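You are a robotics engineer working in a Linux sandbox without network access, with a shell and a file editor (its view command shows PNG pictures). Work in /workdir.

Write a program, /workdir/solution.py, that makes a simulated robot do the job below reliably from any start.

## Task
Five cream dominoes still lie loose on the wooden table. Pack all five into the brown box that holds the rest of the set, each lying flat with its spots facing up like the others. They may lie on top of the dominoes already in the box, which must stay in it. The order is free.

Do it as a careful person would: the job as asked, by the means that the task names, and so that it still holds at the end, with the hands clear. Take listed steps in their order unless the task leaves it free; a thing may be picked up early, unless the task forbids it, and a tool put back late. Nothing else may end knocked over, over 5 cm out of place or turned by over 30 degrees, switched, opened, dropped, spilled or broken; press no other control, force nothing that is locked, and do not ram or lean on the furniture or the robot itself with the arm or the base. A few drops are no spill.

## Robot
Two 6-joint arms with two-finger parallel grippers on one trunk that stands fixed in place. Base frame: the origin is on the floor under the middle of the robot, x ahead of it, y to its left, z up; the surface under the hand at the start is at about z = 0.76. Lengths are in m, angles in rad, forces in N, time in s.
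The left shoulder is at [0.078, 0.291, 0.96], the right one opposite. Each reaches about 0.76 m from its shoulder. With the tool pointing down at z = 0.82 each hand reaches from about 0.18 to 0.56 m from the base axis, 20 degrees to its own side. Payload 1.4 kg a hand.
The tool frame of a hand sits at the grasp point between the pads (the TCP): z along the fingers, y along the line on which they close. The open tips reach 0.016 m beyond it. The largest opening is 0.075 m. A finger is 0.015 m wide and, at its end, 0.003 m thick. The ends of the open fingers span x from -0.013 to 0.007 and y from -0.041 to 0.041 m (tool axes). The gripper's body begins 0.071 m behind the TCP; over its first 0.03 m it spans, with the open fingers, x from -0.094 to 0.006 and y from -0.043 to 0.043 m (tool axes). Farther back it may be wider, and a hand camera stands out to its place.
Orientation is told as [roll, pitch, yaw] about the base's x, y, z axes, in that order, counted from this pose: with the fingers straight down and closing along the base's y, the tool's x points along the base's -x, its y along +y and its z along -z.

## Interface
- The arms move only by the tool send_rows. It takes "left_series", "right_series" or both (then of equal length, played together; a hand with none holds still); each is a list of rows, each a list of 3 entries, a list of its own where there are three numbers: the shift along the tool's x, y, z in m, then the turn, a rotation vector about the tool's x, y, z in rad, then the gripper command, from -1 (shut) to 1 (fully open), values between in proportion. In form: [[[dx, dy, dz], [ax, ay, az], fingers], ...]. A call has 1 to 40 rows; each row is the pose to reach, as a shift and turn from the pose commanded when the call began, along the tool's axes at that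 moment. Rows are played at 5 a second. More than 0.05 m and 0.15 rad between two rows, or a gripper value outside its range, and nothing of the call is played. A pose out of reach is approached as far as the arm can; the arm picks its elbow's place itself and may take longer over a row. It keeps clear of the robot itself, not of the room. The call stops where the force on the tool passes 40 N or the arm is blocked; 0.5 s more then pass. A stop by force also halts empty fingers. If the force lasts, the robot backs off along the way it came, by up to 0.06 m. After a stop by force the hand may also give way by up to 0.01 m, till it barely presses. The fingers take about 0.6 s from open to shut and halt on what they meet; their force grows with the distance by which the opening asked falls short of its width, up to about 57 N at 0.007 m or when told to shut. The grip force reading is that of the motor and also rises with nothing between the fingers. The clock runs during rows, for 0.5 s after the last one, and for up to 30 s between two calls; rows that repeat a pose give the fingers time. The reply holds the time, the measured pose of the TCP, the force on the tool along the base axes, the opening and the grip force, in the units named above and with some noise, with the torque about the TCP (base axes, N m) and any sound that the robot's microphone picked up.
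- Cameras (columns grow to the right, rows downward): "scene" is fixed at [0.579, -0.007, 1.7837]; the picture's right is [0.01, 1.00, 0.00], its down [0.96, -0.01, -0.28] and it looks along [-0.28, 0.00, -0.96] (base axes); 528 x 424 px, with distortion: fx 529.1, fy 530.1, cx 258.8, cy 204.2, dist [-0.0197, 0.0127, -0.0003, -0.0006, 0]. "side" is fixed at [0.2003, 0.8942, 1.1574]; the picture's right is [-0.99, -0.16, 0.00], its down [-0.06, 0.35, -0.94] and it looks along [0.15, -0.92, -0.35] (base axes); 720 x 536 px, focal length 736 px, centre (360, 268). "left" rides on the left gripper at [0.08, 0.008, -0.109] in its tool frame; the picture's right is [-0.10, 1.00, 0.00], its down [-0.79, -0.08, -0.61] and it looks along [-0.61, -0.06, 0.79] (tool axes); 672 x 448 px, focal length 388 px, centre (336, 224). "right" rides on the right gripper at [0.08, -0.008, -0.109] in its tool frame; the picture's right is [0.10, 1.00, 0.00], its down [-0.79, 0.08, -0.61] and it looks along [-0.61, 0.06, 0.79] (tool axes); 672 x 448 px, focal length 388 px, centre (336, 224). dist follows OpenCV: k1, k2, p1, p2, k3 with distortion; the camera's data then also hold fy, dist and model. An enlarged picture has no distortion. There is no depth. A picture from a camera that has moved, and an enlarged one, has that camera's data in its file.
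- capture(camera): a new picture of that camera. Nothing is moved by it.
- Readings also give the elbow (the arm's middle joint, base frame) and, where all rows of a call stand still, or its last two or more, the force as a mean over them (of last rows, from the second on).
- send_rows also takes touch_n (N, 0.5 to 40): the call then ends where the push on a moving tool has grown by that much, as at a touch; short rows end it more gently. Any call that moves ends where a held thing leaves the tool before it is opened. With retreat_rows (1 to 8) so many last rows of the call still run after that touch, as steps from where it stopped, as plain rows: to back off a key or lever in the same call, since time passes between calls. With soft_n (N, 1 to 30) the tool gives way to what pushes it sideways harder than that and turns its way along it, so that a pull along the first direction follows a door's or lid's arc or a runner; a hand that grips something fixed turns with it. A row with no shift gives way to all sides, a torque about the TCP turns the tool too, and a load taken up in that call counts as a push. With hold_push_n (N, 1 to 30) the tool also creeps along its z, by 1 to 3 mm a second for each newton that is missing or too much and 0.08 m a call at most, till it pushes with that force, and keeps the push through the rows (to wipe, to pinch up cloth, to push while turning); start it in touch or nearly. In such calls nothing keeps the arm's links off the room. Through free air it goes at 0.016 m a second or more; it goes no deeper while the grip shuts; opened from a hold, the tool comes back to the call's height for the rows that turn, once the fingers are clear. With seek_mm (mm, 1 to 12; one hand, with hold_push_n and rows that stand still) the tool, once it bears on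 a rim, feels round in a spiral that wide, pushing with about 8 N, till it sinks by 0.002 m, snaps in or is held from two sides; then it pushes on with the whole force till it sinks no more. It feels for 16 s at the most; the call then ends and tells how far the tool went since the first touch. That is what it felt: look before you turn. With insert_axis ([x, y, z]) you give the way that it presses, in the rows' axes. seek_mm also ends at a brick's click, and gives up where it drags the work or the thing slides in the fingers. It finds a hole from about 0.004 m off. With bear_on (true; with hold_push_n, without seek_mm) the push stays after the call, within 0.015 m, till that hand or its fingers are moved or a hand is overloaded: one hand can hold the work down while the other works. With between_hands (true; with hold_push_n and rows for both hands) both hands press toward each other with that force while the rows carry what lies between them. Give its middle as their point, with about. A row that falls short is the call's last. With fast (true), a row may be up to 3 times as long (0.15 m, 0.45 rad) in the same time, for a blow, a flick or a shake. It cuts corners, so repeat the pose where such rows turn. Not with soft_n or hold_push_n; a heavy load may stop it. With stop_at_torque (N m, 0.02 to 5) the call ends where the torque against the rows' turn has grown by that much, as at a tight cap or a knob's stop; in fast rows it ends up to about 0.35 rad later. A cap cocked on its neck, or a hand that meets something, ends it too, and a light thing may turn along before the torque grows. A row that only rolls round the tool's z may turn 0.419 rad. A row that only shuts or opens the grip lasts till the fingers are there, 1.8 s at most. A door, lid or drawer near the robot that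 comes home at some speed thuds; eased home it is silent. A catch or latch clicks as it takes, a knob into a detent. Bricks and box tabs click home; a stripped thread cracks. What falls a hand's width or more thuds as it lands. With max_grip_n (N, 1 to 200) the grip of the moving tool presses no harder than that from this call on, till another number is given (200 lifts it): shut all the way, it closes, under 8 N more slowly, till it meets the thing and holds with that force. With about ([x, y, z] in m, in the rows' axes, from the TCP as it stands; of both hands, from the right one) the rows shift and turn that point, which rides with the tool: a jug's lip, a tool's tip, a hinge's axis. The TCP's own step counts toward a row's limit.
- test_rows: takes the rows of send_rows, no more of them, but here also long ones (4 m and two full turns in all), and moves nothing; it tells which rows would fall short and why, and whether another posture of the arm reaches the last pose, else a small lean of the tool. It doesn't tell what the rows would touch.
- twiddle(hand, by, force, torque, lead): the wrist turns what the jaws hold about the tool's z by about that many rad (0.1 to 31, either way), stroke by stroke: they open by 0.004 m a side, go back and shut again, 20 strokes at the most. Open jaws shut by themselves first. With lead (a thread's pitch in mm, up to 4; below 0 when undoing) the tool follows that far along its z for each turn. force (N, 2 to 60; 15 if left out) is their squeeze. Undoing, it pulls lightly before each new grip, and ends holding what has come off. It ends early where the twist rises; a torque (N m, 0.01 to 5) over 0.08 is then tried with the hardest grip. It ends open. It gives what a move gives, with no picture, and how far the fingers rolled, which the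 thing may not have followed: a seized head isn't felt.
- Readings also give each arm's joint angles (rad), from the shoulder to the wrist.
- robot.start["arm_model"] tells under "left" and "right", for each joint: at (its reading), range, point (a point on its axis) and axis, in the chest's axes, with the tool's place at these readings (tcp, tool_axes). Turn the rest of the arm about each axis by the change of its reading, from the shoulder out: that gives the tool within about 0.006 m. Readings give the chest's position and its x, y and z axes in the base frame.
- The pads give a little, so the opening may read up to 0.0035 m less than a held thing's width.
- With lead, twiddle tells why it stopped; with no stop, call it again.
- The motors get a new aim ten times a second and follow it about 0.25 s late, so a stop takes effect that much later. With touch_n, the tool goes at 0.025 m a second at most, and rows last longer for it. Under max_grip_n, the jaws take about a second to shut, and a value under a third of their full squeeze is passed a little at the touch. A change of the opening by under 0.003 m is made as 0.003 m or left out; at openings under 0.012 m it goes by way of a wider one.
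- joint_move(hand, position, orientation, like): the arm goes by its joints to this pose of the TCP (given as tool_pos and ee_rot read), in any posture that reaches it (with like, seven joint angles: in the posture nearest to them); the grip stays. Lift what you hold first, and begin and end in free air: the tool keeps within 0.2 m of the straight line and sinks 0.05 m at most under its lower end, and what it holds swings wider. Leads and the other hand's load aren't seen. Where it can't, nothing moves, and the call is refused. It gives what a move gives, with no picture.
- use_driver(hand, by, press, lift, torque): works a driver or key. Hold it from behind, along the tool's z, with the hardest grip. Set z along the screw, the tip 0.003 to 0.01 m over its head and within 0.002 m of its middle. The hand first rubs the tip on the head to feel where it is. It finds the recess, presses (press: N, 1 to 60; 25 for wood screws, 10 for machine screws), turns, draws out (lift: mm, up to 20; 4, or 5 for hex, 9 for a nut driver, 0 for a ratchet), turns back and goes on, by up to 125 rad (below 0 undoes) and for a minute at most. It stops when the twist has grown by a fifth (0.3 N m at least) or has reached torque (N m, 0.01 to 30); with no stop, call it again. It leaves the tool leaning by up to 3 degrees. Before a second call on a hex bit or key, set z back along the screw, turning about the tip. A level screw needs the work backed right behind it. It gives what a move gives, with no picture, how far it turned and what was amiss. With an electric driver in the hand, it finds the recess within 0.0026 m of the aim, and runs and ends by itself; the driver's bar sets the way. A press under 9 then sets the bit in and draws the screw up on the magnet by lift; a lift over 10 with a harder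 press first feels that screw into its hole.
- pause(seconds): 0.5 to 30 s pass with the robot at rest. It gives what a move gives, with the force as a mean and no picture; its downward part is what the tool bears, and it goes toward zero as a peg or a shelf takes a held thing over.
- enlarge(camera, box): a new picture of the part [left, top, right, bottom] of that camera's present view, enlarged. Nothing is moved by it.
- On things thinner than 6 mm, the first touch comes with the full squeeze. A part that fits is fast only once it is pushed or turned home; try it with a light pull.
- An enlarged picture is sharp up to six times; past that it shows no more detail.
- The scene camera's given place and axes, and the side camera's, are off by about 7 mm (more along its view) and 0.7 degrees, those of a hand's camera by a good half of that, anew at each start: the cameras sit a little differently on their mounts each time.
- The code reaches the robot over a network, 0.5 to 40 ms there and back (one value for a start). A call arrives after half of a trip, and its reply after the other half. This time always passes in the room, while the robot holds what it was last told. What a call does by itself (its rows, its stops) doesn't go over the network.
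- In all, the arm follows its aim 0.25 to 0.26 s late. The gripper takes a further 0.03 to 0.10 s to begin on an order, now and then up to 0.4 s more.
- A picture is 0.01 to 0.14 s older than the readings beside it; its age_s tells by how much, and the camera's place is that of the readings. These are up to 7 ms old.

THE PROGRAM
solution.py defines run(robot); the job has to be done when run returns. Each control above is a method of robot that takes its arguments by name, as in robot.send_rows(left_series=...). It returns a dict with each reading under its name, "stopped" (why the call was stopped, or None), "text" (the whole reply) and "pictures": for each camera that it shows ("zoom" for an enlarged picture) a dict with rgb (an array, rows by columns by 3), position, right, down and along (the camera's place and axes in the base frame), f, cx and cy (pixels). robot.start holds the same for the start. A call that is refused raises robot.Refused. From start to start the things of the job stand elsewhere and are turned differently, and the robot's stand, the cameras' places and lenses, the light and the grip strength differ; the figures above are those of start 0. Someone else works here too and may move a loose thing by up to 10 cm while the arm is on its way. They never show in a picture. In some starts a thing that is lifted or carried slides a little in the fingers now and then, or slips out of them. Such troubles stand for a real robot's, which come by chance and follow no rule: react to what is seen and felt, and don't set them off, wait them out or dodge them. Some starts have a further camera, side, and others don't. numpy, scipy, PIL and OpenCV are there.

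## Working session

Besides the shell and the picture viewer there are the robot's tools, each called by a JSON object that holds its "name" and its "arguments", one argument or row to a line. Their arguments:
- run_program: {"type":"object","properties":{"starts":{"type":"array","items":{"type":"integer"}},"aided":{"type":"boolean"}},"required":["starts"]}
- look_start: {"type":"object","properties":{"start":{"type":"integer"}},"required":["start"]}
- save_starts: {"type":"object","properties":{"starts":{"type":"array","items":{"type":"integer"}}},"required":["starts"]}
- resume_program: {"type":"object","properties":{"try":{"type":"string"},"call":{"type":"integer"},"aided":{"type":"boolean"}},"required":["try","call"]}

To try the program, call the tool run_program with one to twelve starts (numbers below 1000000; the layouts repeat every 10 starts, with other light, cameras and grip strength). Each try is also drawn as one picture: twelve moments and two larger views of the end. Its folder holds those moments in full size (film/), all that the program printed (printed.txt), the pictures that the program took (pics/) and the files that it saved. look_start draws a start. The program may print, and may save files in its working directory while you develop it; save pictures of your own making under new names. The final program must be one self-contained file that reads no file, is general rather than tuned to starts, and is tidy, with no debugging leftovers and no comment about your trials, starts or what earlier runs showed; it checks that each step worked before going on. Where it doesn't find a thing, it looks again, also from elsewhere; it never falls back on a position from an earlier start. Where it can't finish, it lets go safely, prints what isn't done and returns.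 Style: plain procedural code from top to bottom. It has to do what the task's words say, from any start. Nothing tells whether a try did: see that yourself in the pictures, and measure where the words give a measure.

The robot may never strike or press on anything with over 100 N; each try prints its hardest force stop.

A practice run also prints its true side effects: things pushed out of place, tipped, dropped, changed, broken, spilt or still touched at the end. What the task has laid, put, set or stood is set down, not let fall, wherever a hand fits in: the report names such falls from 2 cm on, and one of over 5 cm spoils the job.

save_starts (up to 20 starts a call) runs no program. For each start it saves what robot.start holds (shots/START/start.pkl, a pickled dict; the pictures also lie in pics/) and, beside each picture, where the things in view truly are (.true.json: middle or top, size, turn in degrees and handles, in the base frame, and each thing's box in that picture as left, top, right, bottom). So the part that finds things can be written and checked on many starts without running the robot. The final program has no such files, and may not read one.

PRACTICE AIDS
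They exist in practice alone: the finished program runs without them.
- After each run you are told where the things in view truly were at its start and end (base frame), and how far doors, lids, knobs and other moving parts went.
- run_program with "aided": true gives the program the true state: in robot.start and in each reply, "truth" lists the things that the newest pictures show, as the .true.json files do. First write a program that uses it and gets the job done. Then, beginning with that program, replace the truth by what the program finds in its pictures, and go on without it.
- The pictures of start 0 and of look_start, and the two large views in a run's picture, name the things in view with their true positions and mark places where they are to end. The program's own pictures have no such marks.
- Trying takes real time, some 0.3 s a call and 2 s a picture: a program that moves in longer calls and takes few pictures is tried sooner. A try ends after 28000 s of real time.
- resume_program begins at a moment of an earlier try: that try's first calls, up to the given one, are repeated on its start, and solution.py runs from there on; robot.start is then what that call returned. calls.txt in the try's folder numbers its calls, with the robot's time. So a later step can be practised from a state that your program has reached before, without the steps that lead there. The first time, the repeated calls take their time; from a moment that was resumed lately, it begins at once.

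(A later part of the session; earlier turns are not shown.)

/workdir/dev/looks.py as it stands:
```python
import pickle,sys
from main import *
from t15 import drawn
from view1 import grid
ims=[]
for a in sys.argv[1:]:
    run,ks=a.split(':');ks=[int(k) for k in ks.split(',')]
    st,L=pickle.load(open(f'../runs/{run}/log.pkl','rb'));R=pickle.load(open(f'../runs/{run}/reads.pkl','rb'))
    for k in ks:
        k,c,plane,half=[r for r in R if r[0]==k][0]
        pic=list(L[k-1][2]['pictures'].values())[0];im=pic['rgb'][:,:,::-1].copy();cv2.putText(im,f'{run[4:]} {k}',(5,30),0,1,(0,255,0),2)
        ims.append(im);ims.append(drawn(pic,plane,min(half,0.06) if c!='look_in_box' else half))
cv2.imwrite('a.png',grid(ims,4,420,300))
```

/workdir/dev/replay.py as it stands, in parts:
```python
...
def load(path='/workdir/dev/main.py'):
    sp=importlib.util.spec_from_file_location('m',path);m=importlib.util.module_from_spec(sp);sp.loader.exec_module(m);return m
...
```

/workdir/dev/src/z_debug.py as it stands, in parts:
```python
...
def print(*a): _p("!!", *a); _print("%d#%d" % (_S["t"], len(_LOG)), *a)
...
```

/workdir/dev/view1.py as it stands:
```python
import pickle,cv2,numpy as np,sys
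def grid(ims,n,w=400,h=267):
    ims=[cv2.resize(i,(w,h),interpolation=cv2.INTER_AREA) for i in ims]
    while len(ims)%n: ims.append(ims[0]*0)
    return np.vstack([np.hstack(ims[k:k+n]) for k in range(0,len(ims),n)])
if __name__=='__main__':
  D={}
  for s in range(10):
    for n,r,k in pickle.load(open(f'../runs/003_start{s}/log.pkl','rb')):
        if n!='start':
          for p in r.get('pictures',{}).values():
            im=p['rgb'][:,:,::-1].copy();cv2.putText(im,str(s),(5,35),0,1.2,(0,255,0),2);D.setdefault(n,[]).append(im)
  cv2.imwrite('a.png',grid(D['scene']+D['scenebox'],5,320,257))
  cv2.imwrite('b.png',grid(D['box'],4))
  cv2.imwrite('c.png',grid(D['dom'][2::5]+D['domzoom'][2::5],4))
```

View /workdir/dev/a.png

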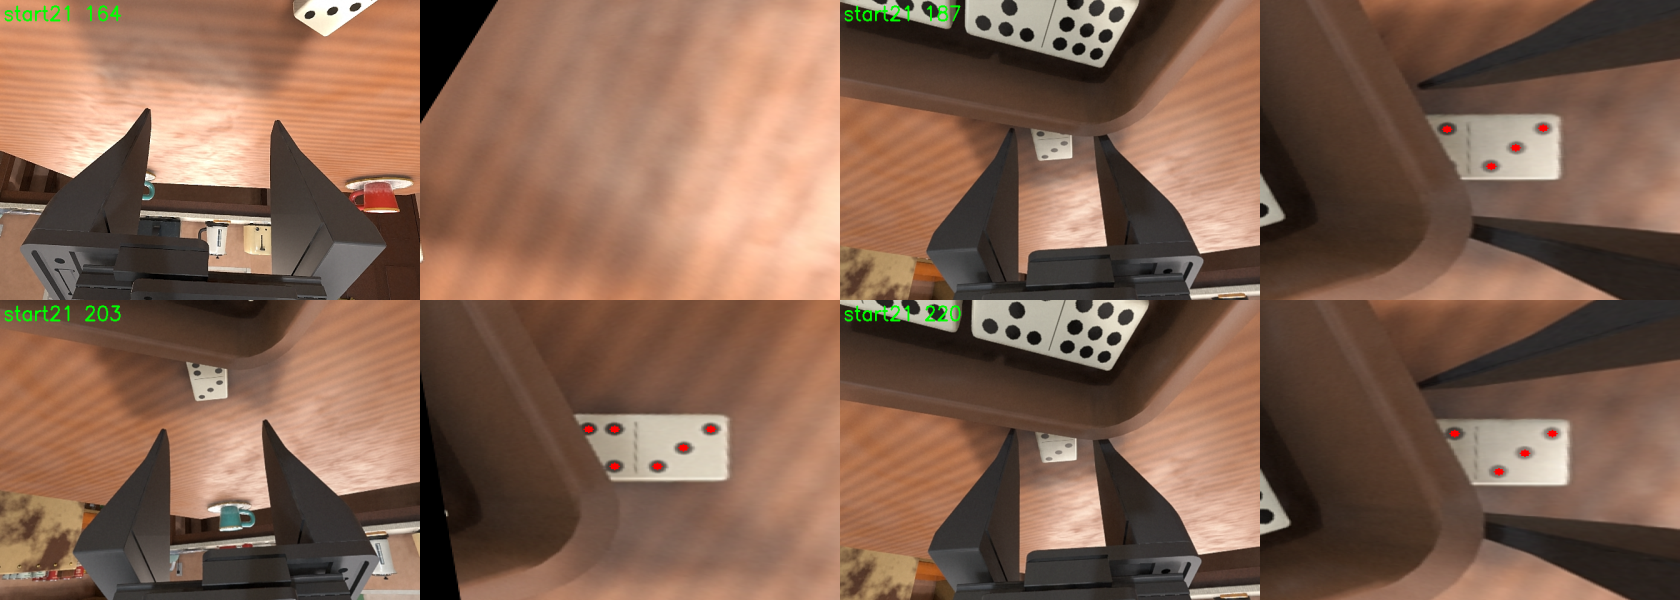

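```bash
cd /workdir/dev; python3 - <<'E'
import pickle,numpy as np
np.set_printoptions(precision=3,suppress=True,linewidth=200)
st,L=pickle.load(open('../runs/015_start29/log.pkl','rb'))
for k in (166,171,208,213,241,371):
    print('---',k,L[k-1][0]);print(L[k-1][2]['text'][:900])
for h in ('left',): print(np.array(st['arm_model'][h]['range']))
E
python3 looks.py 015_start29:172,270,370 ; grep -n "8, 1" ../runs/009_start9/trace.txt | cut -c1-220 | tail -8
```

```text
--- 166 send_rows
time: 245.7
left_tool_pos: [0.204, 0.2377, 0.8627]
left_ee_rot: [0.009, -0.016, 1.072]
left_ft_force: [1.7, -2.2, -0.9]
left_ft_torque: [0.08, 0.0, 0.07]
left_grip_width: 0.0511
left_finger_force: 0.0
left_joint angles: [0.159, -0.311, 0.0, 2.562, 0.892, 1.588, 1.232]
left_elbow: [0.0001, 0.31, 1.2111]
left hand out of reach, approached as far as the arm can: row 1 (row 1: the arm would meet the robot's body; short by 0.003 m and 0.017 rad)
right_tool_pos: [0.1403, -0.5099, 1.0019]
right_ee_rot: [-0.002, -0.009, -1.199]
right_ft_force: [-0.6, 0.6, -0.1]
right_ft_torque: [-0.01, -0.01, 0.03]
right_grip_width: 0.0747
right_finger_force: 0.1
right_joint angles: [-1.203, -0.017, 0.0, 1.754, 1.396, 1.573, -0.003]
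right_elbow: [0.0659, -0.3139, 1.224]
left joints allow a turn about the tool's z of: [1.047, -0.698]
chest position: [0.0, -0.0001, 0.9601]
chest axes: [[1.0, 0.0, 0.0], [0.0, 1.0, 
--- 171 send_rows
time: 250.9
left_tool_pos: [0.2001, 0.2391, 0.8561]
left_ee_rot: [0.026, -0.007, 1.063]
left_ft_force: [0.7, -0.4, 1.0]
left_ft_torque: [0.01, -0.02, 0.04]
left_grip_width: 0.0481
left_finger_force: 0.0
left_joint angles: [0.154, -0.291, 0.0, 2.581, 0.873, 1.587, 1.216]
left_elbow: [0.005, 0.308, 1.2129]
right_tool_pos: [0.1403, -0.5099, 1.0018]
right_ee_rot: [-0.002, -0.009, -1.199]
right_ft_force: [-0.1, 0.8, 0.9]
right_ft_torque: [0.0, 0.02, 0.0]
right_grip_width: 0.0747
right_finger_force: 0.0
right_joint angles: [-1.203, -0.017, 0.0, 1.756, 1.396, 1.573, -0.003]
right_elbow: [0.0659, -0.3139, 1.224]
left joints allow a turn about the tool's z of: [0.873, -0.698]
chest position: [0.0, -0.0001, 0.9601]
chest axes: [[1.0, 0.0, 0.0], [0.0, 1.0, 0.0], [0.0, 0.0, 1.0]]
--- 208 send_rows
time: 288.2
left_tool_pos: [0.2324, 0.2562, 0.8163]
left_ee_rot: [0.044, -0.185, 1.063]
left_ft_force: [0.3, 1.0, 1.9]
left_ft_torque: [-0.02, 0.0, -0.03]
left_grip_width: 0.0481
left_finger_force: 0.1
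left_joint angles: [0.194, -0.103, 0.0, 2.606, 0.623, 1.759, 1.258]
left_elbow: [0.053, 0.3009, 1.2229]
right_tool_pos: [0.1404, -0.5097, 1.0013]
right_ee_rot: [-0.002, -0.005, -1.199]
right_ft_force: [-0.7, 0.8, -0.2]
right_ft_torque: [-0.02, 0.01, 0.03]
right_grip_width: 0.0747
right_finger_force: 0.1
right_joint angles: [-1.203, -0.016, 0.0, 1.756, 1.396, 1.573, -0.003]
right_elbow: [0.0659, -0.3151, 1.2241]
left joints allow a turn about the tool's z of: [2.793, -0.698]
chest position: [0.0, -0.0001, 0.9601]
chest axes: [[1.0, 0.0, 0.0], [0.0, 1.0, 0.0], [0.0, 0.0, 1.0]]
--- 213 send_rows
time: 292.9
left_tool_pos: [0.2377, 0.2534, 0.8195]
left_ee_rot: [0.005, -0.19, 1.07]
left_ft_force: [0.7, 0.8, -0.6]
left_ft_torque: [-0.04, 0.05, -0.05]
left_grip_width: 0.0481
left_finger_force: 0.0
left_joint angles: [0.197, -0.129, 0.0, 2.609, 0.609, 1.754, 1.262]
left_elbow: [0.046, 0.3031, 1.222]
right_tool_pos: [0.1403, -0.5097, 1.0012]
right_ee_rot: [-0.002, -0.005, -1.199]
right_ft_force: [0.2, 0.6, 0.9]
right_ft_torque: [-0.02, -0.02, 0.0]
right_grip_width: 0.0747
right_finger_force: 0.1
right_joint angles: [-1.203, -0.016, 0.0, 1.756, 1.396, 1.573, -0.003]
right_elbow: [0.0659, -0.3151, 1.2241]
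left joints allow a turn about the tool's z of: [2.793, -0.698]
chest position: [0.0, -0.0001, 0.9601]
chest axes: [[1.0, 0.0, 0.0], [0.0, 1.0, 0.0], [0.0, 0.0, 1.0]]
--- 241 send_rows
time: 318.1
left_tool_pos: [0.2503, 0.2477, 0.7798]
left_ee_rot: [0.028, -0.187, 1.07]
left_ft_force: [-1.4, 1.5, 0.7]
left_mean force: [-1.15, 1.6, 0.92]
left_ft_torque: [0.0, -0.02, -0.06]
left_grip_width: 0.0481
left_finger_force: 0.0
left_joint angles: [0.213, 0.098, 0.0, 2.613, 0.403, 1.758, 1.283]
left_elbow: [0.105, 0.2899, 1.2229]
right_tool_pos: [0.1403, -0.5097, 1.001]
right_ee_rot: [-0.002, -0.005, -1.199]
right_ft_force: [1.3, 0.3, 0.0]
right_mean force: [-0.24, 0.39, 0.17]
right_ft_torque: [0.0, -0.02, -0.02]
right_grip_width: 0.0747
right_finger_force: 0.1
right_joint angles: [-1.203, -0.016, 0.0, 1.756, 1.396, 1.573, -0.003]
right_elbow: [0.0659, -0.3151, 1.2241]
left joints allow a turn about the tool's z of: [2.967, -0.698]
chest position: [0.0, -0.0001, 0.9601]
chest axes: [[1.0, 0.0, 0.0], [0.0, 1.0, 0.0], [0.0, 0.0, 1.0]]
--- 371 send_rows
time: 450.4
left_tool_pos: [0.1402, 0.5105, 0.9999]
left_ee_rot: [0.005, 0.007, 1.204]
left_ft_force: [0.5, 1.2, 0.5]
left_mean force: [0.99, 1.48, 0.84]
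left_ft_torque: [0.01, 0.05, 0.03]
left_grip_width: 0.075
left_finger_force: 0.1
left_joint angles: [-1.204, -0.002, 0.0, 1.751, 1.4, 1.576, 0.002]
left_elbow: [0.067, 0.318, 1.2239]
right_tool_pos: [0.2273, 0.2269, 0.7912]
right_ee_rot: [-0.04, -0.691, 1.832]
right_ft_force: [-0.5, -0.8, 0.9]
right_mean force: [-0.55, -0.96, 1.28]
right_ft_torque: [-0.03, 0.05, 0.02]
right_grip_width: 0.0
right_finger_force: 43.2
right_joint angles: [1.196, 0.888, 0.0, 1.414, 0.232, 1.216, -0.511]
right_elbow: [0.1418, -0.091, 1.1269]
right joints allow a turn about the tool's z of: [1.047, -0.524]
chest position: [0.0, -0.0001, 0.9601]
chest axes: [[1.0, 0.0, 0.0], [0.0, 1.0, 0.0], [0.0, 0.0, 1.0]]
[[-2.583  3.019]
 [-1.536  2.059]
 [ 0.     0.   ]
 [ 0.035  3.054]
 [-1.536  1.536]
 [ 0.035  3.107]
 [-2.059  2.059]]
61:[197.4 #140] survey box (389 18 784.0 y11 t0.0) faces 20 loose [((6, 3), '(531 -178 770.0 y-68 t0.0)'), ((8, 1), '(244 234 770.0 y57 t0.0)')]
77:[245.3 #175] survey box (389 18 784.0 y11 t0.0) faces 20 loose [((8, 1), '(244 234 770.0 y57 t0.0)')]
78:[245.3 #175] plan_packing left (8, 1) c2.8 w0.025 open 0.049 pitch 0 grasp (14 0 8.0 y180 t180.0) slot (359 32 794.0 y11 t0.0) tip 0.00 gap 0.016 c1.5 cpu 0.2
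79:[245.3 #175] plan_packing left (8, 1) c2.8 w0.025 open 0.049 pitch 0 grasp (14 0 8.0 y180 t180.0) slot (359 32 794.0 y11 t0.0) tip 0.00 gap 0.016 c1.5 cpu 0.1
80:[250.6 #177] look_at (8, 1) moved=False (244 234 770.0 y57 t0.0) tool-in-dom [-11.7  42.1  76.2] err [1.3 5.1 1.4] [-1.  -1.1 -3.9] bend 2.33
81:[250.6 #177] plan_packing left (8, 1) c2.8 w0.025 open 0.049 pitch 0 grasp (14 0 8.0 y180 t180.0) slot (359 32 794.0 y11 t0.0) tip 0.00 gap 0.016 c1.5 cpu 0.1
83:[255.1 #181] look_at (8, 1) moved=False (244 234 770.0 y57 t0.0) tool-in-dom [ 3.  14.4 31.1] err [1.7 5.8 1.6] [-1.3 -1.2 -4. ] bend 2.32
85:[260.0 #186] look_at (8, 1) moved=False (244 234 770.0 y57 t0.0) tool-in-dom [ 8.2 -0.2 -7.4] err [1.5 5.6 2.5] [-1.7 -1.5 -4.2] bend 2.32
```

View /workdir/dev/a.png

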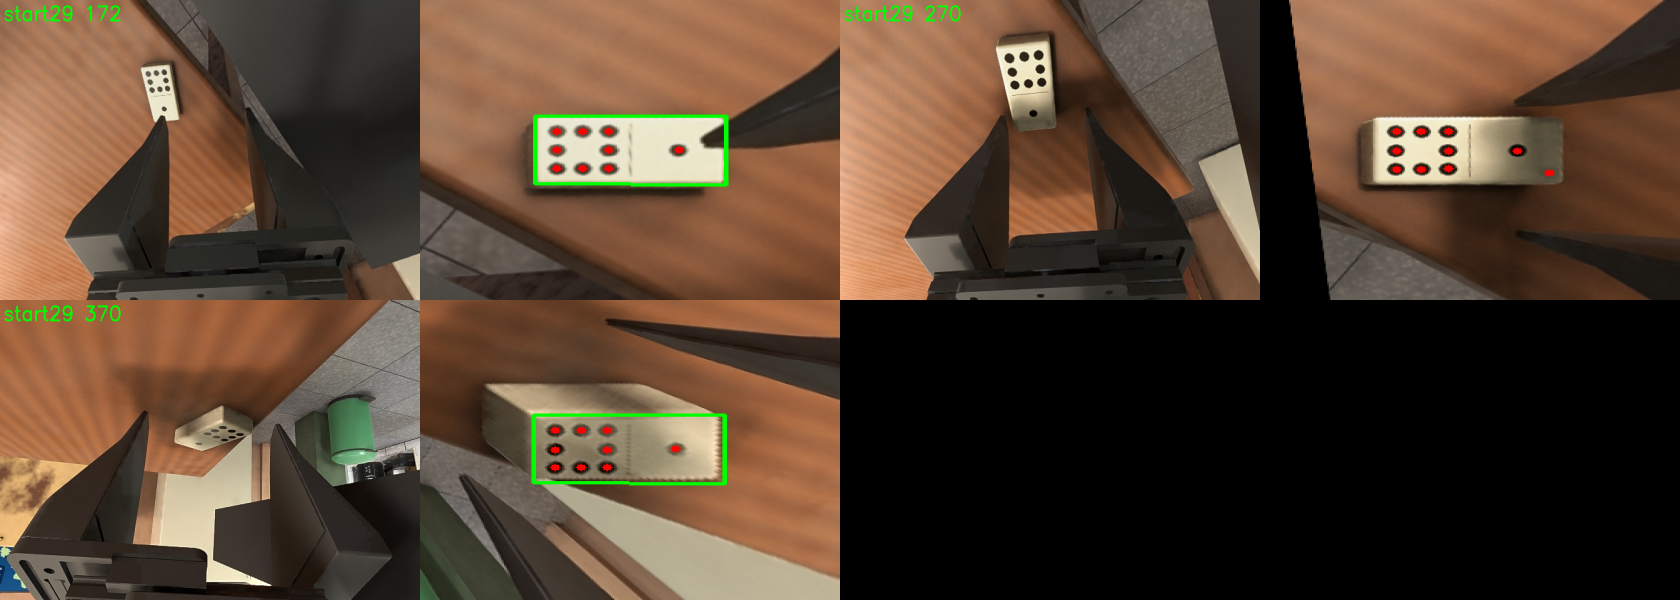

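View /workdir/runs/015_start29/film.png

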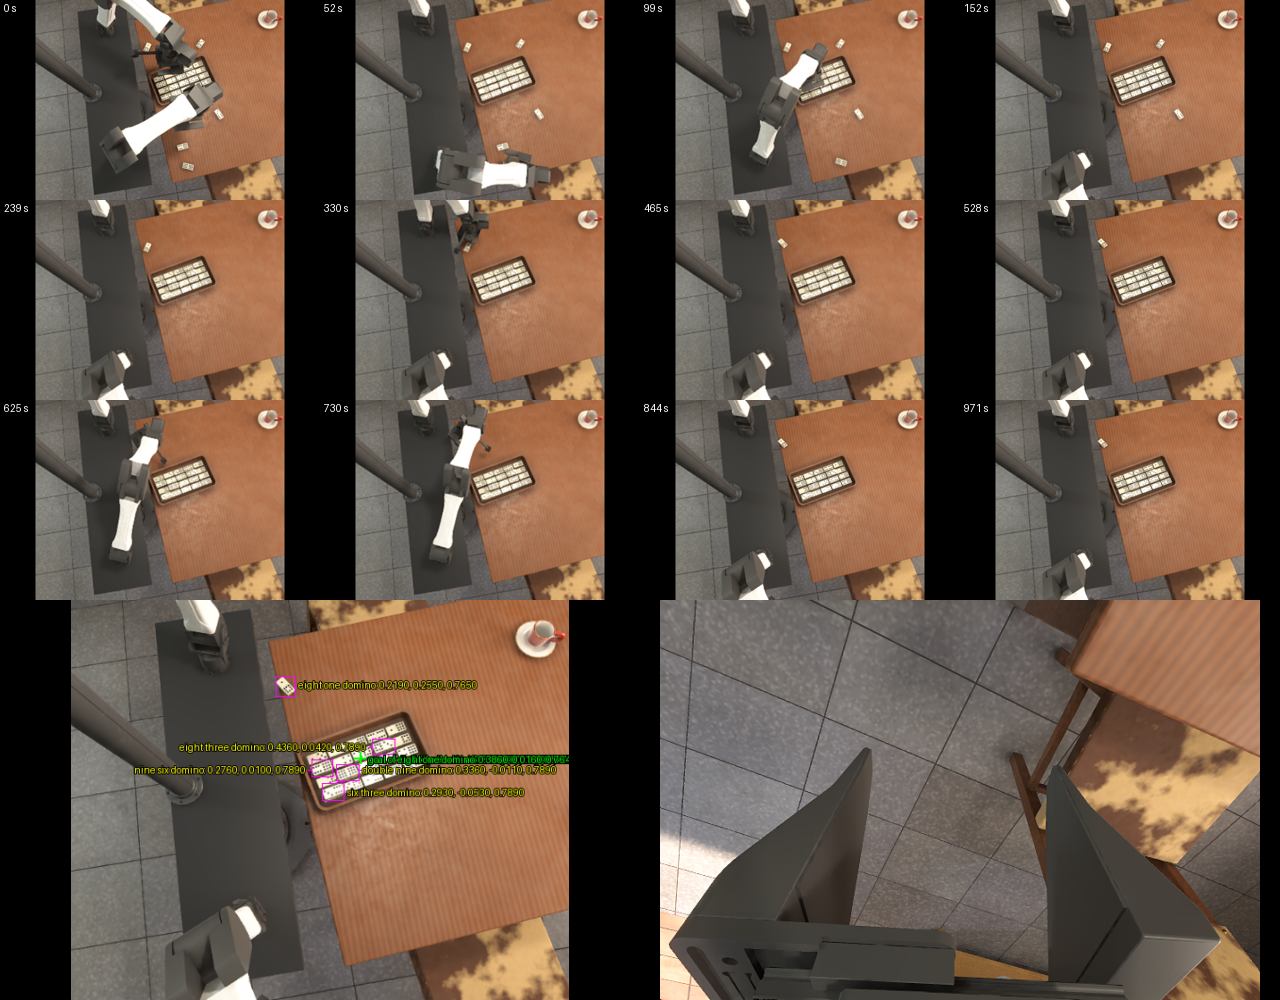

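```bash
cd /workdir/dev && ls && wc -l src/*.py && cat src/a_base.py
```

```text
a.png
b.png
build.sh
c.png
data.pkl
ed.py
h0.png
h1.png
kin.py
looks.py
m0.png
m1.png
m2.png
m3.png
main.py
miss2.png
miss3.png
mont.py
mont2.py
old_experiment.py
reach.py
rec.pkl
replay.py
show.py
slide_d_plan.bak
slide_e_job.bak
src
src_v1
t1.py
t10.py
t11.py
t12.py
t13.py
t14.py
t15.py
t16.py
t17.py
t18.py
t2.py
t3.py
t4.py
t5.py
t6.py
t7.py
t8.py
t9.py
view1.py
view2.py
view3.py
vis.py
vis0.py
w3.pkl
  307 src/a_base.py
  202 src/b_vision.py
  247 src/c_survey.py
  172 src/d_plan.py
  268 src/e_job.py
   51 src/z_debug.py
    3 src/z_exp.py
   19 src/z_exp2.py
   12 src/z_exp3.py
 1281 total
"""Pack five loose dominoes, flat and spots up, into the box that holds the rest of the set.

Each round surveys the table with the scene camera, plans one grasp together with one place on
the top layer in the box, and steers both by the hand camera. The spots of a domino give its pose
exactly, and so they show how far the true hand is from where its motors read it.

Poses are 4 x 4 matrices in the base frame. A domino's frame sits in the middle of its upper
face, with x along its length. A domino is named by its two spot counts.
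"""
import itertools
import math

import cv2
import numpy as np
from scipy import ndimage
from scipy.optimize import least_squares
from scipy.spatial import cKDTree
from scipy.spatial.transform import Rotation

# The things of the job.
TO_PACK = 5
ROUNDS = 18
TABLE = 0.76
LENGTH, WIDTH, THICK = 0.05, 0.025, 0.01
SPOT_STEP = 0.00685
BOX_INSIDE = np.array([0.146, 0.081])
BOX_WALL = 0.009
LAYER = TABLE + 0.024
RIM = TABLE + 0.034

# The arms. Joints are counted as turn, shoulder, elbow bend, wrist, roll and twist.
DOWN = np.diag([-1.0, 1.0, -1.0])
SHOULDER_OUT, UPPER_ARM, FOREARM, WRIST_LINK = 0.02, 0.264, 0.2522, 0.074
ELBOW_KINK = 0.2402
WRIST = np.array([-0.044, 0.0, -0.1662])
LOWEST = np.array([-2.0, -1.0, 0.36, -1.45, -1.2, -1.95])
HIGHEST = np.array([2.0, 1.9, 2.6, 1.45, 1.2, 1.95])
FRICTION = np.array([0.003, 0.009, 0.007, 0.004, 0.004, 0.004])
NO_ERROR = np.zeros(6)

# The grippers.
FULL_OPENING = 0.075
TIP = np.array([0.0065, 0.0, 0.016])
TIP_AS_SEEN = np.array([0.0065, 0.0, 0.0145])
TIP_GAP = 0.002
GRIP_FORCE = 35
HOVER, NEAR = 0.08, 0.038
CARRY = RIM + 0.015


class Setback(Exception):
    """A step did not work out, and the round has to be begun anew."""


# ---------------------------------------------------------------- geometry

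def rot(vector):
    return cv2.Rodrigues(np.array(vector, float))[0]


def rotvec(matrix):
    return Rotation.from_matrix(matrix).as_rotvec()


def pose(axes, point):
    result = np.eye(4)
    result[:3, :3], result[:3, 3] = axes, point
    return result


def level_pose(x, y, z, yaw=0.0):
    return pose(rot([0, 0, yaw]), [x, y, z])


def inv(frame):
    return pose(frame[:3, :3].T, -frame[:3, :3].T @ frame[:3, 3])


def apply(frame, points):
    return np.asarray(points) @ frame[:3, :3].T + frame[:3, 3]


def on_plane(points):
    points = np.asarray(points)
    return np.concatenate([points, np.zeros(points.shape[:-1] + (1,))], -1)


def yaw_of(frame):
    return math.atan2(frame[1, 0], frame[0, 0])


def tilt_of(frame):
    return math.acos(min(frame[2, 2], 1.0))


def apart(a, b):
    """Horizontal distance between two poses."""
    return math.hypot(*(a[:2, 3] - b[:2, 3]))


def angle_between(a, b):
    return np.linalg.norm(rotvec(a[:3, :3].T @ b[:3, :3]))


def turned_like(frame, model):
    """The pose of a domino or the box, end for end if that is nearer to the model."""
    return frame if frame[:3, 0] @ model[:3, 0] >= 0 else frame @ np.diag([-1.0, -1.0, 1.0, 1.0])


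def corners(domino):
    return apply(domino, list(itertools.product((-LENGTH / 2, LENGTH / 2), (-WIDTH / 2, WIDTH / 2), (-THICK, 0))))


# ---------------------------------------------------------------- arm model

def hand_axes(turn, lean, roll, twist):
    return rot([0, 0, turn]) @ rot([0, lean, 0]) @ rot([roll, 0, 0]) @ rot([0, 0, twist]) @ DOWN


def hand_angles(turn, axes):
    m = rot([0, 0, -turn]) @ axes @ DOWN
    return np.array([math.atan2(m[0, 2], m[2, 2]), -math.asin(np.clip(m[1, 2], -1, 1)), math.atan2(m[1, 0], m[1, 1])])


def arm_span(q):
    """How far out and up the forearm's end is from the shoulder."""
    return (UPPER_ARM * math.sin(q[1]) + FOREARM * math.sin(q[1] + q[2]),
            UPPER_ARM * math.cos(q[1]) + FOREARM * math.cos(q[1] + q[2]))


def tool_pose(arm, q, error=NO_ERROR):
    """The tool's pose at joint angles q: as it reads or, given the arm's error, as it truly is.

    An error is a shift of the TCP followed by offsets of the hand's lean, roll and twist.
    """
    angles = np.array([q[1] + q[2] + q[3] + ELBOW_KINK - math.pi, q[4], q[5]])
    out, up = arm_span(q)
    out += SHOULDER_OUT - WRIST_LINK * math.sin(angles[0])
    wrist = arm["base"] + [out * math.cos(q[0]), out * math.sin(q[0]), up - WRIST_LINK * math.cos(angles[0])]
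    return pose(hand_axes(q[0], *angles + error[3:]), wrist - hand_axes(q[0], *angles) @ WRIST + error[:3])


def joints_for(arm, tool, error=NO_ERROR):
    """The inverse of tool_pose. A pose out of reach gives a straight elbow."""
    tcp, axes = tool[:3, 3] - error[:3] - arm["base"], tool[:3, :3]
    for _ in range(4 if error.any() else 1):
        wrist = tcp + axes @ WRIST
        turn = math.atan2(wrist[1], wrist[0])
        lean, roll, twist = hand_angles(turn, tool[:3, :3]) - error[3:]
        axes = hand_axes(turn, lean, roll, twist)
    out = math.hypot(wrist[0], wrist[1]) - SHOULDER_OUT + WRIST_LINK * math.sin(lean)
    up = wrist[2] + WRIST_LINK * math.cos(lean)
    bend = math.acos(np.clip((out ** 2 + up ** 2 - UPPER_ARM ** 2 - FOREARM ** 2) / (2 * UPPER_ARM * FOREARM), -1, 1))
    shoulder = math.atan2(out, up) - math.atan2(FOREARM * math.sin(bend), UPPER_ARM + FOREARM * math.cos(bend))
    return np.array([turn, shoulder, bend, lean + math.pi - ELBOW_KINK - shoulder - bend, roll, twist])


def raised(q, height):
    """Joint angles that lift the tool by swinging the shoulder, with its axes and the elbow kept."""
    out, up = arm_span(q)
    swing = math.asin(np.clip((up + height) / math.hypot(out, up), -1, 1)) - math.atan2(up, out)
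    return q + swing * np.array([0, -1, 0, 1, 0, 0])


def error_near(arm, place):
    """The arm's error as it was last seen nearest to this place."""
    return min(arm["errors"], key=lambda entry: apart(entry[0], place), default=(None, NO_ERROR))[1]


def true_pose(arm):
    return tool_pose(arm, arm["q"], error_near(arm, arm["read"]))


def true_joints(arm, tool):
    """Joint angles that bring the true hand to this pose."""
    return joints_for(arm, tool, error_near(arm, tool))


def note_true_pose(arm, tool, place):
    """Keep what a picture of a place has shown of the true hand, as the arm's error there."""
    turn, read = arm["q"][0], arm["read"]
    error = np.r_[tool[:3, 3] - read[:3, 3], hand_angles(turn, tool[:3, :3]) - hand_angles(turn, read[:3, :3])]
    arm["errors"] = [entry for entry in arm["errors"] if apart(entry[0], place) > 0.06] + [(place.copy(), error)]


# ---------------------------------------------------------------- moving

def take_readings(arm, reply):
    hand = arm["hand"]
    axes = Rotation.from_euler("xyz", reply[hand + "_ee_rot"]).as_matrix() @ DOWN
    arm["read"] = pose(axes, reply[hand + "_tool_pos"])
    arm["q"] = joints_for(arm, arm["read"])
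    arm["width"] = reply[hand + "_grip_width"]


def make_arm(robot, hand):
    start = robot.start
    points = np.array(start["arm_model"][hand]["point"]) @ np.array(start["chest axes"]) + start["chest position"]
    arm = {"robot": robot, "hand": hand, "side": 1 if hand == "left" else -1, "errors": [], "parked": False,
           "base": np.r_[points[0, :2], points[1, 2]], "opening": FULL_OPENING,
           "lead_up": FRICTION, "lead_down": -FRICTION}
    take_readings(arm, start)
    arm["aim"] = arm["q"]
    arm["mount"] = inv(arm["read"]) @ camera_pose(start["pictures"][hand])
    return arm


def send(arm, aims):
    """Play joint aims as rows, with more rows put in where a step would be too long for one."""
    origin = inv(tool_pose(arm, arm["aim"]))
    fingers = 2 * arm["opening"] / FULL_OPENING - 1
    rows = []
    for a, b in zip([arm["aim"], *aims], aims):
        step = inv(tool_pose(arm, a)) @ tool_pose(arm, b)
        parts = 1 + int(max(np.linalg.norm(step[:3, 3]) / 0.047, np.linalg.norm(rotvec(step[:3, :3])) / 0.135))
        for k in range(1, parts + 1):
            row = origin @ tool_pose(arm, a + (b - a) * k / parts)
            rows.append([row[:3, 3].tolist(), rotvec(row[:3, :3]).tolist(), fingers])
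    try:
        reply = arm["robot"].send_rows(**{arm["hand"] + "_series": rows}, max_grip_n=GRIP_FORCE)
    except arm["robot"].Refused as refusal:
        raise Setback(f"a move was refused: {refusal}") from None
    take_readings(arm, reply)
    arm["parked"] = False
    arm["aim"] = arm["q"] if reply["stopped"] else aims[-1]
    if reply["stopped"]:
        raise Setback(f"the {arm['hand']} arm stopped: {reply['stopped']}")


def follow(arm, path):
    """Move along joint angles, aiming ahead of each joint by what its friction last held it back."""
    start = last = arm["q"]
    lead = wanted = arm["aim"] - start
    way, aims = np.zeros(6), []
    for q in path:
        moves = np.abs(q - last) > 0.0008
        way, last = np.where(moves, np.sign(q - last), way), np.where(moves, q, last)
        wanted = np.where(way > 0, np.maximum(wanted, 0.85 * arm["lead_up"]), wanted)
        wanted = np.where(way < 0, np.minimum(wanted, 0.85 * arm["lead_down"]), wanted)
        lead = np.clip(0.3 * lead + 0.7 * wanted, -0.04, 0.04)
        aims.append(last + lead)
    send(arm, aims + [last + np.clip(wanted, -0.04, 0.04)])
    lag, moved = np.clip(arm["aim"] - arm["q"], -0.03, 0.03), np.abs(arm["q"] - start) > 0.002
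    arm["lead_up"] = np.where(moved & (way > 0), lag, arm["lead_up"])
    arm["lead_down"] = np.where(moved & (way < 0), lag, arm["lead_down"])


def way_between(arm, start, goal, count):
    """Joint angles from start to goal along which the tool's height changes evenly."""
    heights = np.linspace(tool_pose(arm, start)[2, 3], tool_pose(arm, goal)[2, 3], count)
    return np.array([raised(q, z - tool_pose(arm, q)[2, 3]) for q, z in zip(np.linspace(start, goal, count), heights)])


def glide(arm, goal, speed=0.035):
    """Move smoothly to joint angles, and slowly where the elbow is nearly straight."""
    way = way_between(arm, arm["q"], goal, 25)
    tools = [tool_pose(arm, q) for q in way]
    clock = np.cumsum([0] + [
        max(np.linalg.norm(b[:3, 3] - a[:3, 3]) / speed, angle_between(a, b) / 0.11,
            abs(q[2] - p[2]) / np.clip(0.25 * q[2] ** 2, 0.02, 0.15), 1e-6)
        for a, b, p, q in zip(tools, tools[1:], way, way[1:])])
    for span in itertools.pairwise(np.linspace(0, clock[-1], int(clock[-1] / 22) + 2)):
        count = int(1.5 * (span[1] - span[0])) + 2
        share = np.arange(1, count + 1) / count
        times = span[0] + (span[1] - span[0]) * share ** 2 * (3 - 2 * share)
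        follow(arm, np.array([np.interp(times, clock, joint) for joint in way.T]).T)


def settle(arm, goal, slack=0.0007):
    """Work against the joints' friction until the readings show these joint angles."""
    tool = tool_pose(arm, goal)
    for _ in range(5):
        miss = tool[:3, 3] - arm["read"][:3, 3]
        if abs(miss[2]) < slack and math.hypot(*miss[:2]) < 1.6 * slack and angle_between(tool, arm["read"]) < 15 * slack:
            return
        follow(arm, [goal])


def set_fingers(arm, opening):
    arm["opening"] = min(opening, FULL_OPENING)
    send(arm, [arm["aim"]] * (6 if opening == 0 else 3))


def rise(arm, height):
    """Bring the true TCP up to this height if it is below."""
    missing = height - true_pose(arm)[2, 3]
    if missing > 0.002:
        glide(arm, raised(arm["q"], missing), 0.02)


def park(arm):
    """Let go, take the arm out of the scene camera's view and renew its aim there."""
    if arm["parked"]:
        return
    if arm["opening"] == 0:
        set_fingers(arm, arm["width"] + 0.01)
    rise(arm, RIM + HOVER)
    rest = pose(hand_axes(1.2 * arm["side"], 0, 0, 0), arm["base"] + [0.08, 0.21 * arm["side"], 0.04])
    arm["opening"] = FULL_OPENING
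    glide(arm, joints_for(arm, rest), 0.045)
    try:
        take_readings(arm, arm["robot"].joint_move(
            hand=arm["hand"], position=rest[:3, 3].tolist(), orientation=[0, 0, 1.2 * arm["side"]]))
        arm["aim"] = joints_for(arm, rest)
    except arm["robot"].Refused:
        pass
    arm["parked"] = True
```

```bash
cd /workdir/dev && cat src/b_vision.py
```

```text
# ---------------------------------------------------------------- reading spots

PIXEL = 0.0004
SITES = np.array([[half * LENGTH / 4 + i * SPOT_STEP, j * SPOT_STEP]
                  for half in (-1, 1) for i in (-1, 0, 1) for j in (-1, 0, 1)])
BARE = np.array([[side * x, y] for side in (-1, 1) for x in (0.0018, 0.009, 0.016, 0.0232)
                 for y in (-0.0106, -0.0034, 0.0034, 0.0106)])


def camera_pose(picture):
    axes = np.array([picture["right"], picture["down"], picture["along"]]).T
    return pose(Rotation.from_matrix(axes).as_matrix(), picture["position"])


def project(picture, points):
    """Pixels of points that are given in the camera's frame."""
    depth = np.maximum(points[..., 2], 1e-3)
    x, y = points[..., 0] / depth, points[..., 1] / depth
    k1, k2, p1, p2, k3 = picture.get("dist", np.zeros(5))
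    r2 = np.minimum(x * x + y * y, 2)
    gain = 1 + r2 * (k1 + r2 * (k2 + r2 * k3))
    x, y = x * gain + 2 * p1 * x * y + p2 * (r2 + 2 * x * x), y * gain + p1 * (r2 + 2 * y * y) + 2 * p2 * x * y
    return np.stack([picture["cx"] + picture["f"] * x, picture["cy"] + picture.get("fy", picture["f"]) * y], -1)


def top_view(picture, plane, half, pixel=PIXEL):
    """The picture redrawn as seen square on to a plane, which is given in the camera's frame."""
    line = np.arange(-int(half / pixel), int(half / pixel) + 1) * pixel
    uv = project(picture, apply(plane, on_plane(np.stack(np.meshgrid(line, line), -1)))).astype(np.float32) - 0.5
    return cv2.remap(picture["rgb"].astype(np.float32), uv[..., 0], uv[..., 1], cv2.INTER_LINEAR)


def sample(view, points):
    middle = (len(view) - 1) / 2
    return ndimage.map_coordinates(view, [points[..., 1] / PIXEL + middle, points[..., 0] / PIXEL + middle], order=1)


def blur(view, sigma):
    return cv2.GaussianBlur(view, (0, 0), sigma)


def redness(view):
    return (view[..., 0] - view[..., 1]) / (view[..., 0] + view[..., 1] + 1)


def find_spots(view):
    """Middles and contrasts of the round dark spots on cream ground in a top view."""
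    grey = view.mean(2)
    soft = np.log(blur(grey, 1.3) + 5)
    ring = 0.0035 * np.array([[math.cos(a), math.sin(a)] for a in np.arange(16) * math.pi / 8])
    around = np.min([np.roll(soft, np.round(step / PIXEL).astype(int), (0, 1)) for step in ring], 0)
    depth = blur(around - soft, 1.0)
    rows, columns = np.nonzero((depth > 0.02) & (depth == cv2.dilate(depth, np.ones((11, 11)))) & (around > math.log(30)))
    spots = (np.stack([columns, rows], 1) - (len(view) - 1) / 2) * PIXEL
    spots = spots[sample(blur(redness(view), 1.5), spots[:, None] + ring).mean(1) < 0.085]
    disc = np.array(list(itertools.product(range(-8, 9), repeat=2))) * PIXEL
    disc = disc[np.hypot(*disc.T) < 0.0033]
    core = np.hypot(*disc.T) < 0.0014
    ring_to_disc = np.c_[np.ones(len(disc)), disc] @ np.linalg.pinv(np.c_[np.ones(len(ring)), ring])
    for _ in range(4):
        ground = sample(grey, spots[:, None] + ring) @ ring_to_disc.T
        dark = 1 - sample(grey, spots[:, None] + disc) / np.maximum(ground, 1)
        contrast = np.maximum(dark[:, core].mean(1), 1e-3)
        weight = np.clip((dark / contrast[:, None] - 0.25) * 2, 0, 1) + 1e-6
        spots = spots + weight @ disc / weight.sum(1)[:, None]
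    radius = np.sqrt(weight.sum(1) / math.pi) * PIXEL
    spread = np.sqrt(2 * (weight @ (disc ** 2).sum(1)) / weight.sum(1))
    good = (radius > 0.0016) & (radius < 0.0031) & (spread < 1.1 * radius) & (contrast > 0.025)
    return spots[good], contrast[good]


def fit_lattice(tree, guess):
    """Fit a face's lattice of sites to the spots: its affine map, the sites hit and their spots."""
    sites, lattice = np.c_[SITES, np.ones(len(SITES))], guess
    for tolerance in (0.0022, 0.0022, 0.001):
        gap, nearest = tree.query(sites @ lattice)
        hit = gap < tolerance
        if hit.sum() < 3:
            return None
        used = sites[hit]
        lattice = guess + np.linalg.solve(used.T @ used + np.diag([4e-6, 4e-6, 0]),
                                          used.T @ (tree.data[nearest[hit]] - used @ guess))
    return lattice, hit, nearest[hit]


def read_faces(picture, plane, half):
    """The spotted faces that lie near a plane, which is given in the camera's frame."""
    view = top_view(picture, plane, half)
    spots, contrast = find_spots(view)
    if len(spots) < 3:
        return []
    tree, bright, found = cKDTree(spots), blur(view[..., 1:].mean(2), 1.0), {}
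    for (i, j), quarter in itertools.product(tree.query_pairs(0.0235), range(4)):
        # Any half with two spots or more has a pair in opposite corners.
        along = complex(*spots[j] - spots[i]) * 1j ** quarter / (2 * SPOT_STEP * (1 + 1j))
        if abs(along) < 0.8:
            continue
        axes = np.array([[along.real, along.imag], [-along.imag, along.real]])
        fit = fit_lattice(tree, np.vstack([axes, (spots[i] + spots[j]) / 2 + axes[0] * LENGTH / 4]))
        if fit is None:
            continue
        lattice, hit, used = fit
        inside = (np.abs((spots - lattice[2]) @ np.linalg.inv(lattice[:2])) < [0.024, 0.0115]).all(1)
        stray = contrast[inside].sum() - contrast[used].sum()
        halves = hit.reshape(2, 9)
        whole = (halves == halves[:, ::-1]).all()
        # Two patterns in the right places vouch for a face, even in a finger's shadow. Else it must be evenly cream.
        sure = halves.any(1).all() and (whole or len(used) >= 7)
        ground = sample(bright, BARE @ lattice[:2] + lattice[2])
        stain = np.clip((0.35 if sure else 0.88) - ground / (np.percentile(ground, 75) + 1), 0, 0.4).sum()
        long, short = np.linalg.svd(lattice[:2], compute_uv=False)
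        strength = np.median(contrast[used])
        if stray < 0.5 * strength and stain < 2.5 and long < 1.3 * short and (len(used) >= 5 or strength > 0.2):
            yaw = math.atan2(lattice[0, 1] - lattice[1, 0], lattice[0, 0] + lattice[1, 1])
            found[frozenset(used), *np.round(lattice[2] / 0.004)] = (len(used) - 3 * stain - 3 * (not whole), used, {
                "name": tuple(sorted(halves.sum(1).tolist(), reverse=True)), "whole": whole,
                "sites": SITES[hit] @ [1, 1j], "rays": apply(plane, on_plane(spots[used])),
                "pose": plane @ level_pose(*lattice[2], 0, yaw)})
    faces, taken = [], set()
    for score, used, face in sorted(found.values(), key=lambda entry: -entry[0]):
        if score > 1.5 and taken.isdisjoint(used) and np.std(lay_out(face, fit_axes([face], plane))[1]) < 0.0002:
            taken.update(used)
            faces.append(face)
    return faces


def lay_out(face, axes):
    """Where a face must be if it lies square to these axes, and how far its spots are from their sites."""
    rays, sites = face["rays"] @ axes, face["sites"]
    seen = (rays[:, 0] + 1j * rays[:, 1]) / -rays[:, 2]
    scale = np.vdot(sites - sites.mean(), seen) / np.vdot(sites - sites.mean(), sites)
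    middle = (seen - scale * sites).mean()
    where = pose(axes @ rot([0, 0, np.angle(scale)]), axes @ [middle.real, middle.imag, -1] / abs(scale))
    return where, (seen - scale * sites - middle) / abs(scale)


def fit_axes(faces, plane):
    """The axes, near those of the plane, to which these faces lie square."""
    def misfit(tilt):
        rest = np.concatenate([lay_out(face, plane[:3, :3] @ rot([*tilt, 0]))[1] for face in faces]) / 0.0001
        return np.r_[rest.real, rest.imag, tilt / 0.06]

    return plane[:3, :3] @ rot([*least_squares(misfit, np.zeros(2), loss="cauchy").x, 0])


def fit_face(face, plane):
    """The pose of one face in the camera's frame."""
    return lay_out(face, fit_axes([face], plane))[0]


# ---------------------------------------------------------------- the hand camera's mount

def hand_picture(arm):
    return arm["robot"].capture(camera=arm["hand"])["pictures"][arm["hand"]]


def fingertip_pixel(warmth, column, row):
    """The apex of a finger's dark outline near this pixel, if it stands against even ground."""
    window = warmth[row - 45:row + 60, column - 50:column + 51]
    dark, light = np.percentile(window[-25:], 10), np.percentile(window, 60)
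    labels = ndimage.label(window < (dark + light) / 2)[0]
    if light < dark + 25 or not labels[-1].any():
        return None
    finger = labels == np.bincount(labels[-1][labels[-1] > 0]).argmax()
    widths = finger.sum(1)
    top = np.argmax(widths >= 3)
    if not (6 <= top < 80 and 6 <= widths[top + 6] <= 18 and 14 <= widths[top + 22] <= 40):
        return None
    middle = np.nonzero(finger[top + 2:top + 7])[1].mean()
    x = round(middle)
    ground = window[top - 6:top - 2, max(x - 6, 0):x + 7]
    if ground.min() < dark + 0.7 * (ground.max() - dark):
        return None
    edge = window[top - 3:top + 5, x - 1:x + 2].mean(1)
    above = np.clip((edge - edge[-1]) / (edge[0] - edge[-1]), 0, 1).sum()
    return column - 50 + middle + 0.5, row - 45 + top - 3 + above


def calibrate_mount(arm):
    """Find where the hand camera truly sits, from the open fingertips seen against the table."""
    mount, warmth, shifts = arm["mount"], -np.inf, []
    spread = np.array([0, FULL_OPENING + 0.003, 0])
    for reach, turn in ((0.3, -0.1), (0.33, 0.1), (0.38, 0), (0.28, 0.25), (0.42, 0.15), (0.42, -0.15), (0.26, 0)):
        turn *= arm["side"]
        spot = arm["base"] + [reach * math.cos(turn), reach * math.sin(turn), -0.04]
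        glide(arm, joints_for(arm, pose(hand_axes(turn, 0, 0, 0), spot)), 0.045)
        picture = hand_picture(arm)
        colours = blur(picture["rgb"].astype(np.float32), 0.7)
        warmth = np.maximum(warmth, colours[..., 0] - 0.5 * colours[..., 2])
        expected = project(picture, apply(inv(mount), [TIP_AS_SEEN - spread / 2, TIP_AS_SEEN + spread / 2]))
        tips = [fingertip_pixel(warmth, *pixel) for pixel in expected.astype(int)]
        if None in tips:
            continue
        rays = np.c_[(np.array(tips) - [picture["cx"], picture["cy"]]) / picture["f"], [1, 1]] @ mount[:3, :3].T
        depths = np.linalg.lstsq(np.c_[-rays[0], rays[1]], spread, rcond=None)[0]
        shifts.append(TIP_AS_SEEN - mount[:3, 3] - depths @ rays / 2)
        if len(shifts) > 1 and np.linalg.norm(shifts[-1] - shifts[-2]) < 0.0007:
            break
    if shifts and np.linalg.norm(shifts[-1]) < 0.02:
        arm["mount"] = pose(mount[:3, :3], mount[:3, 3] + shifts[-1])
```

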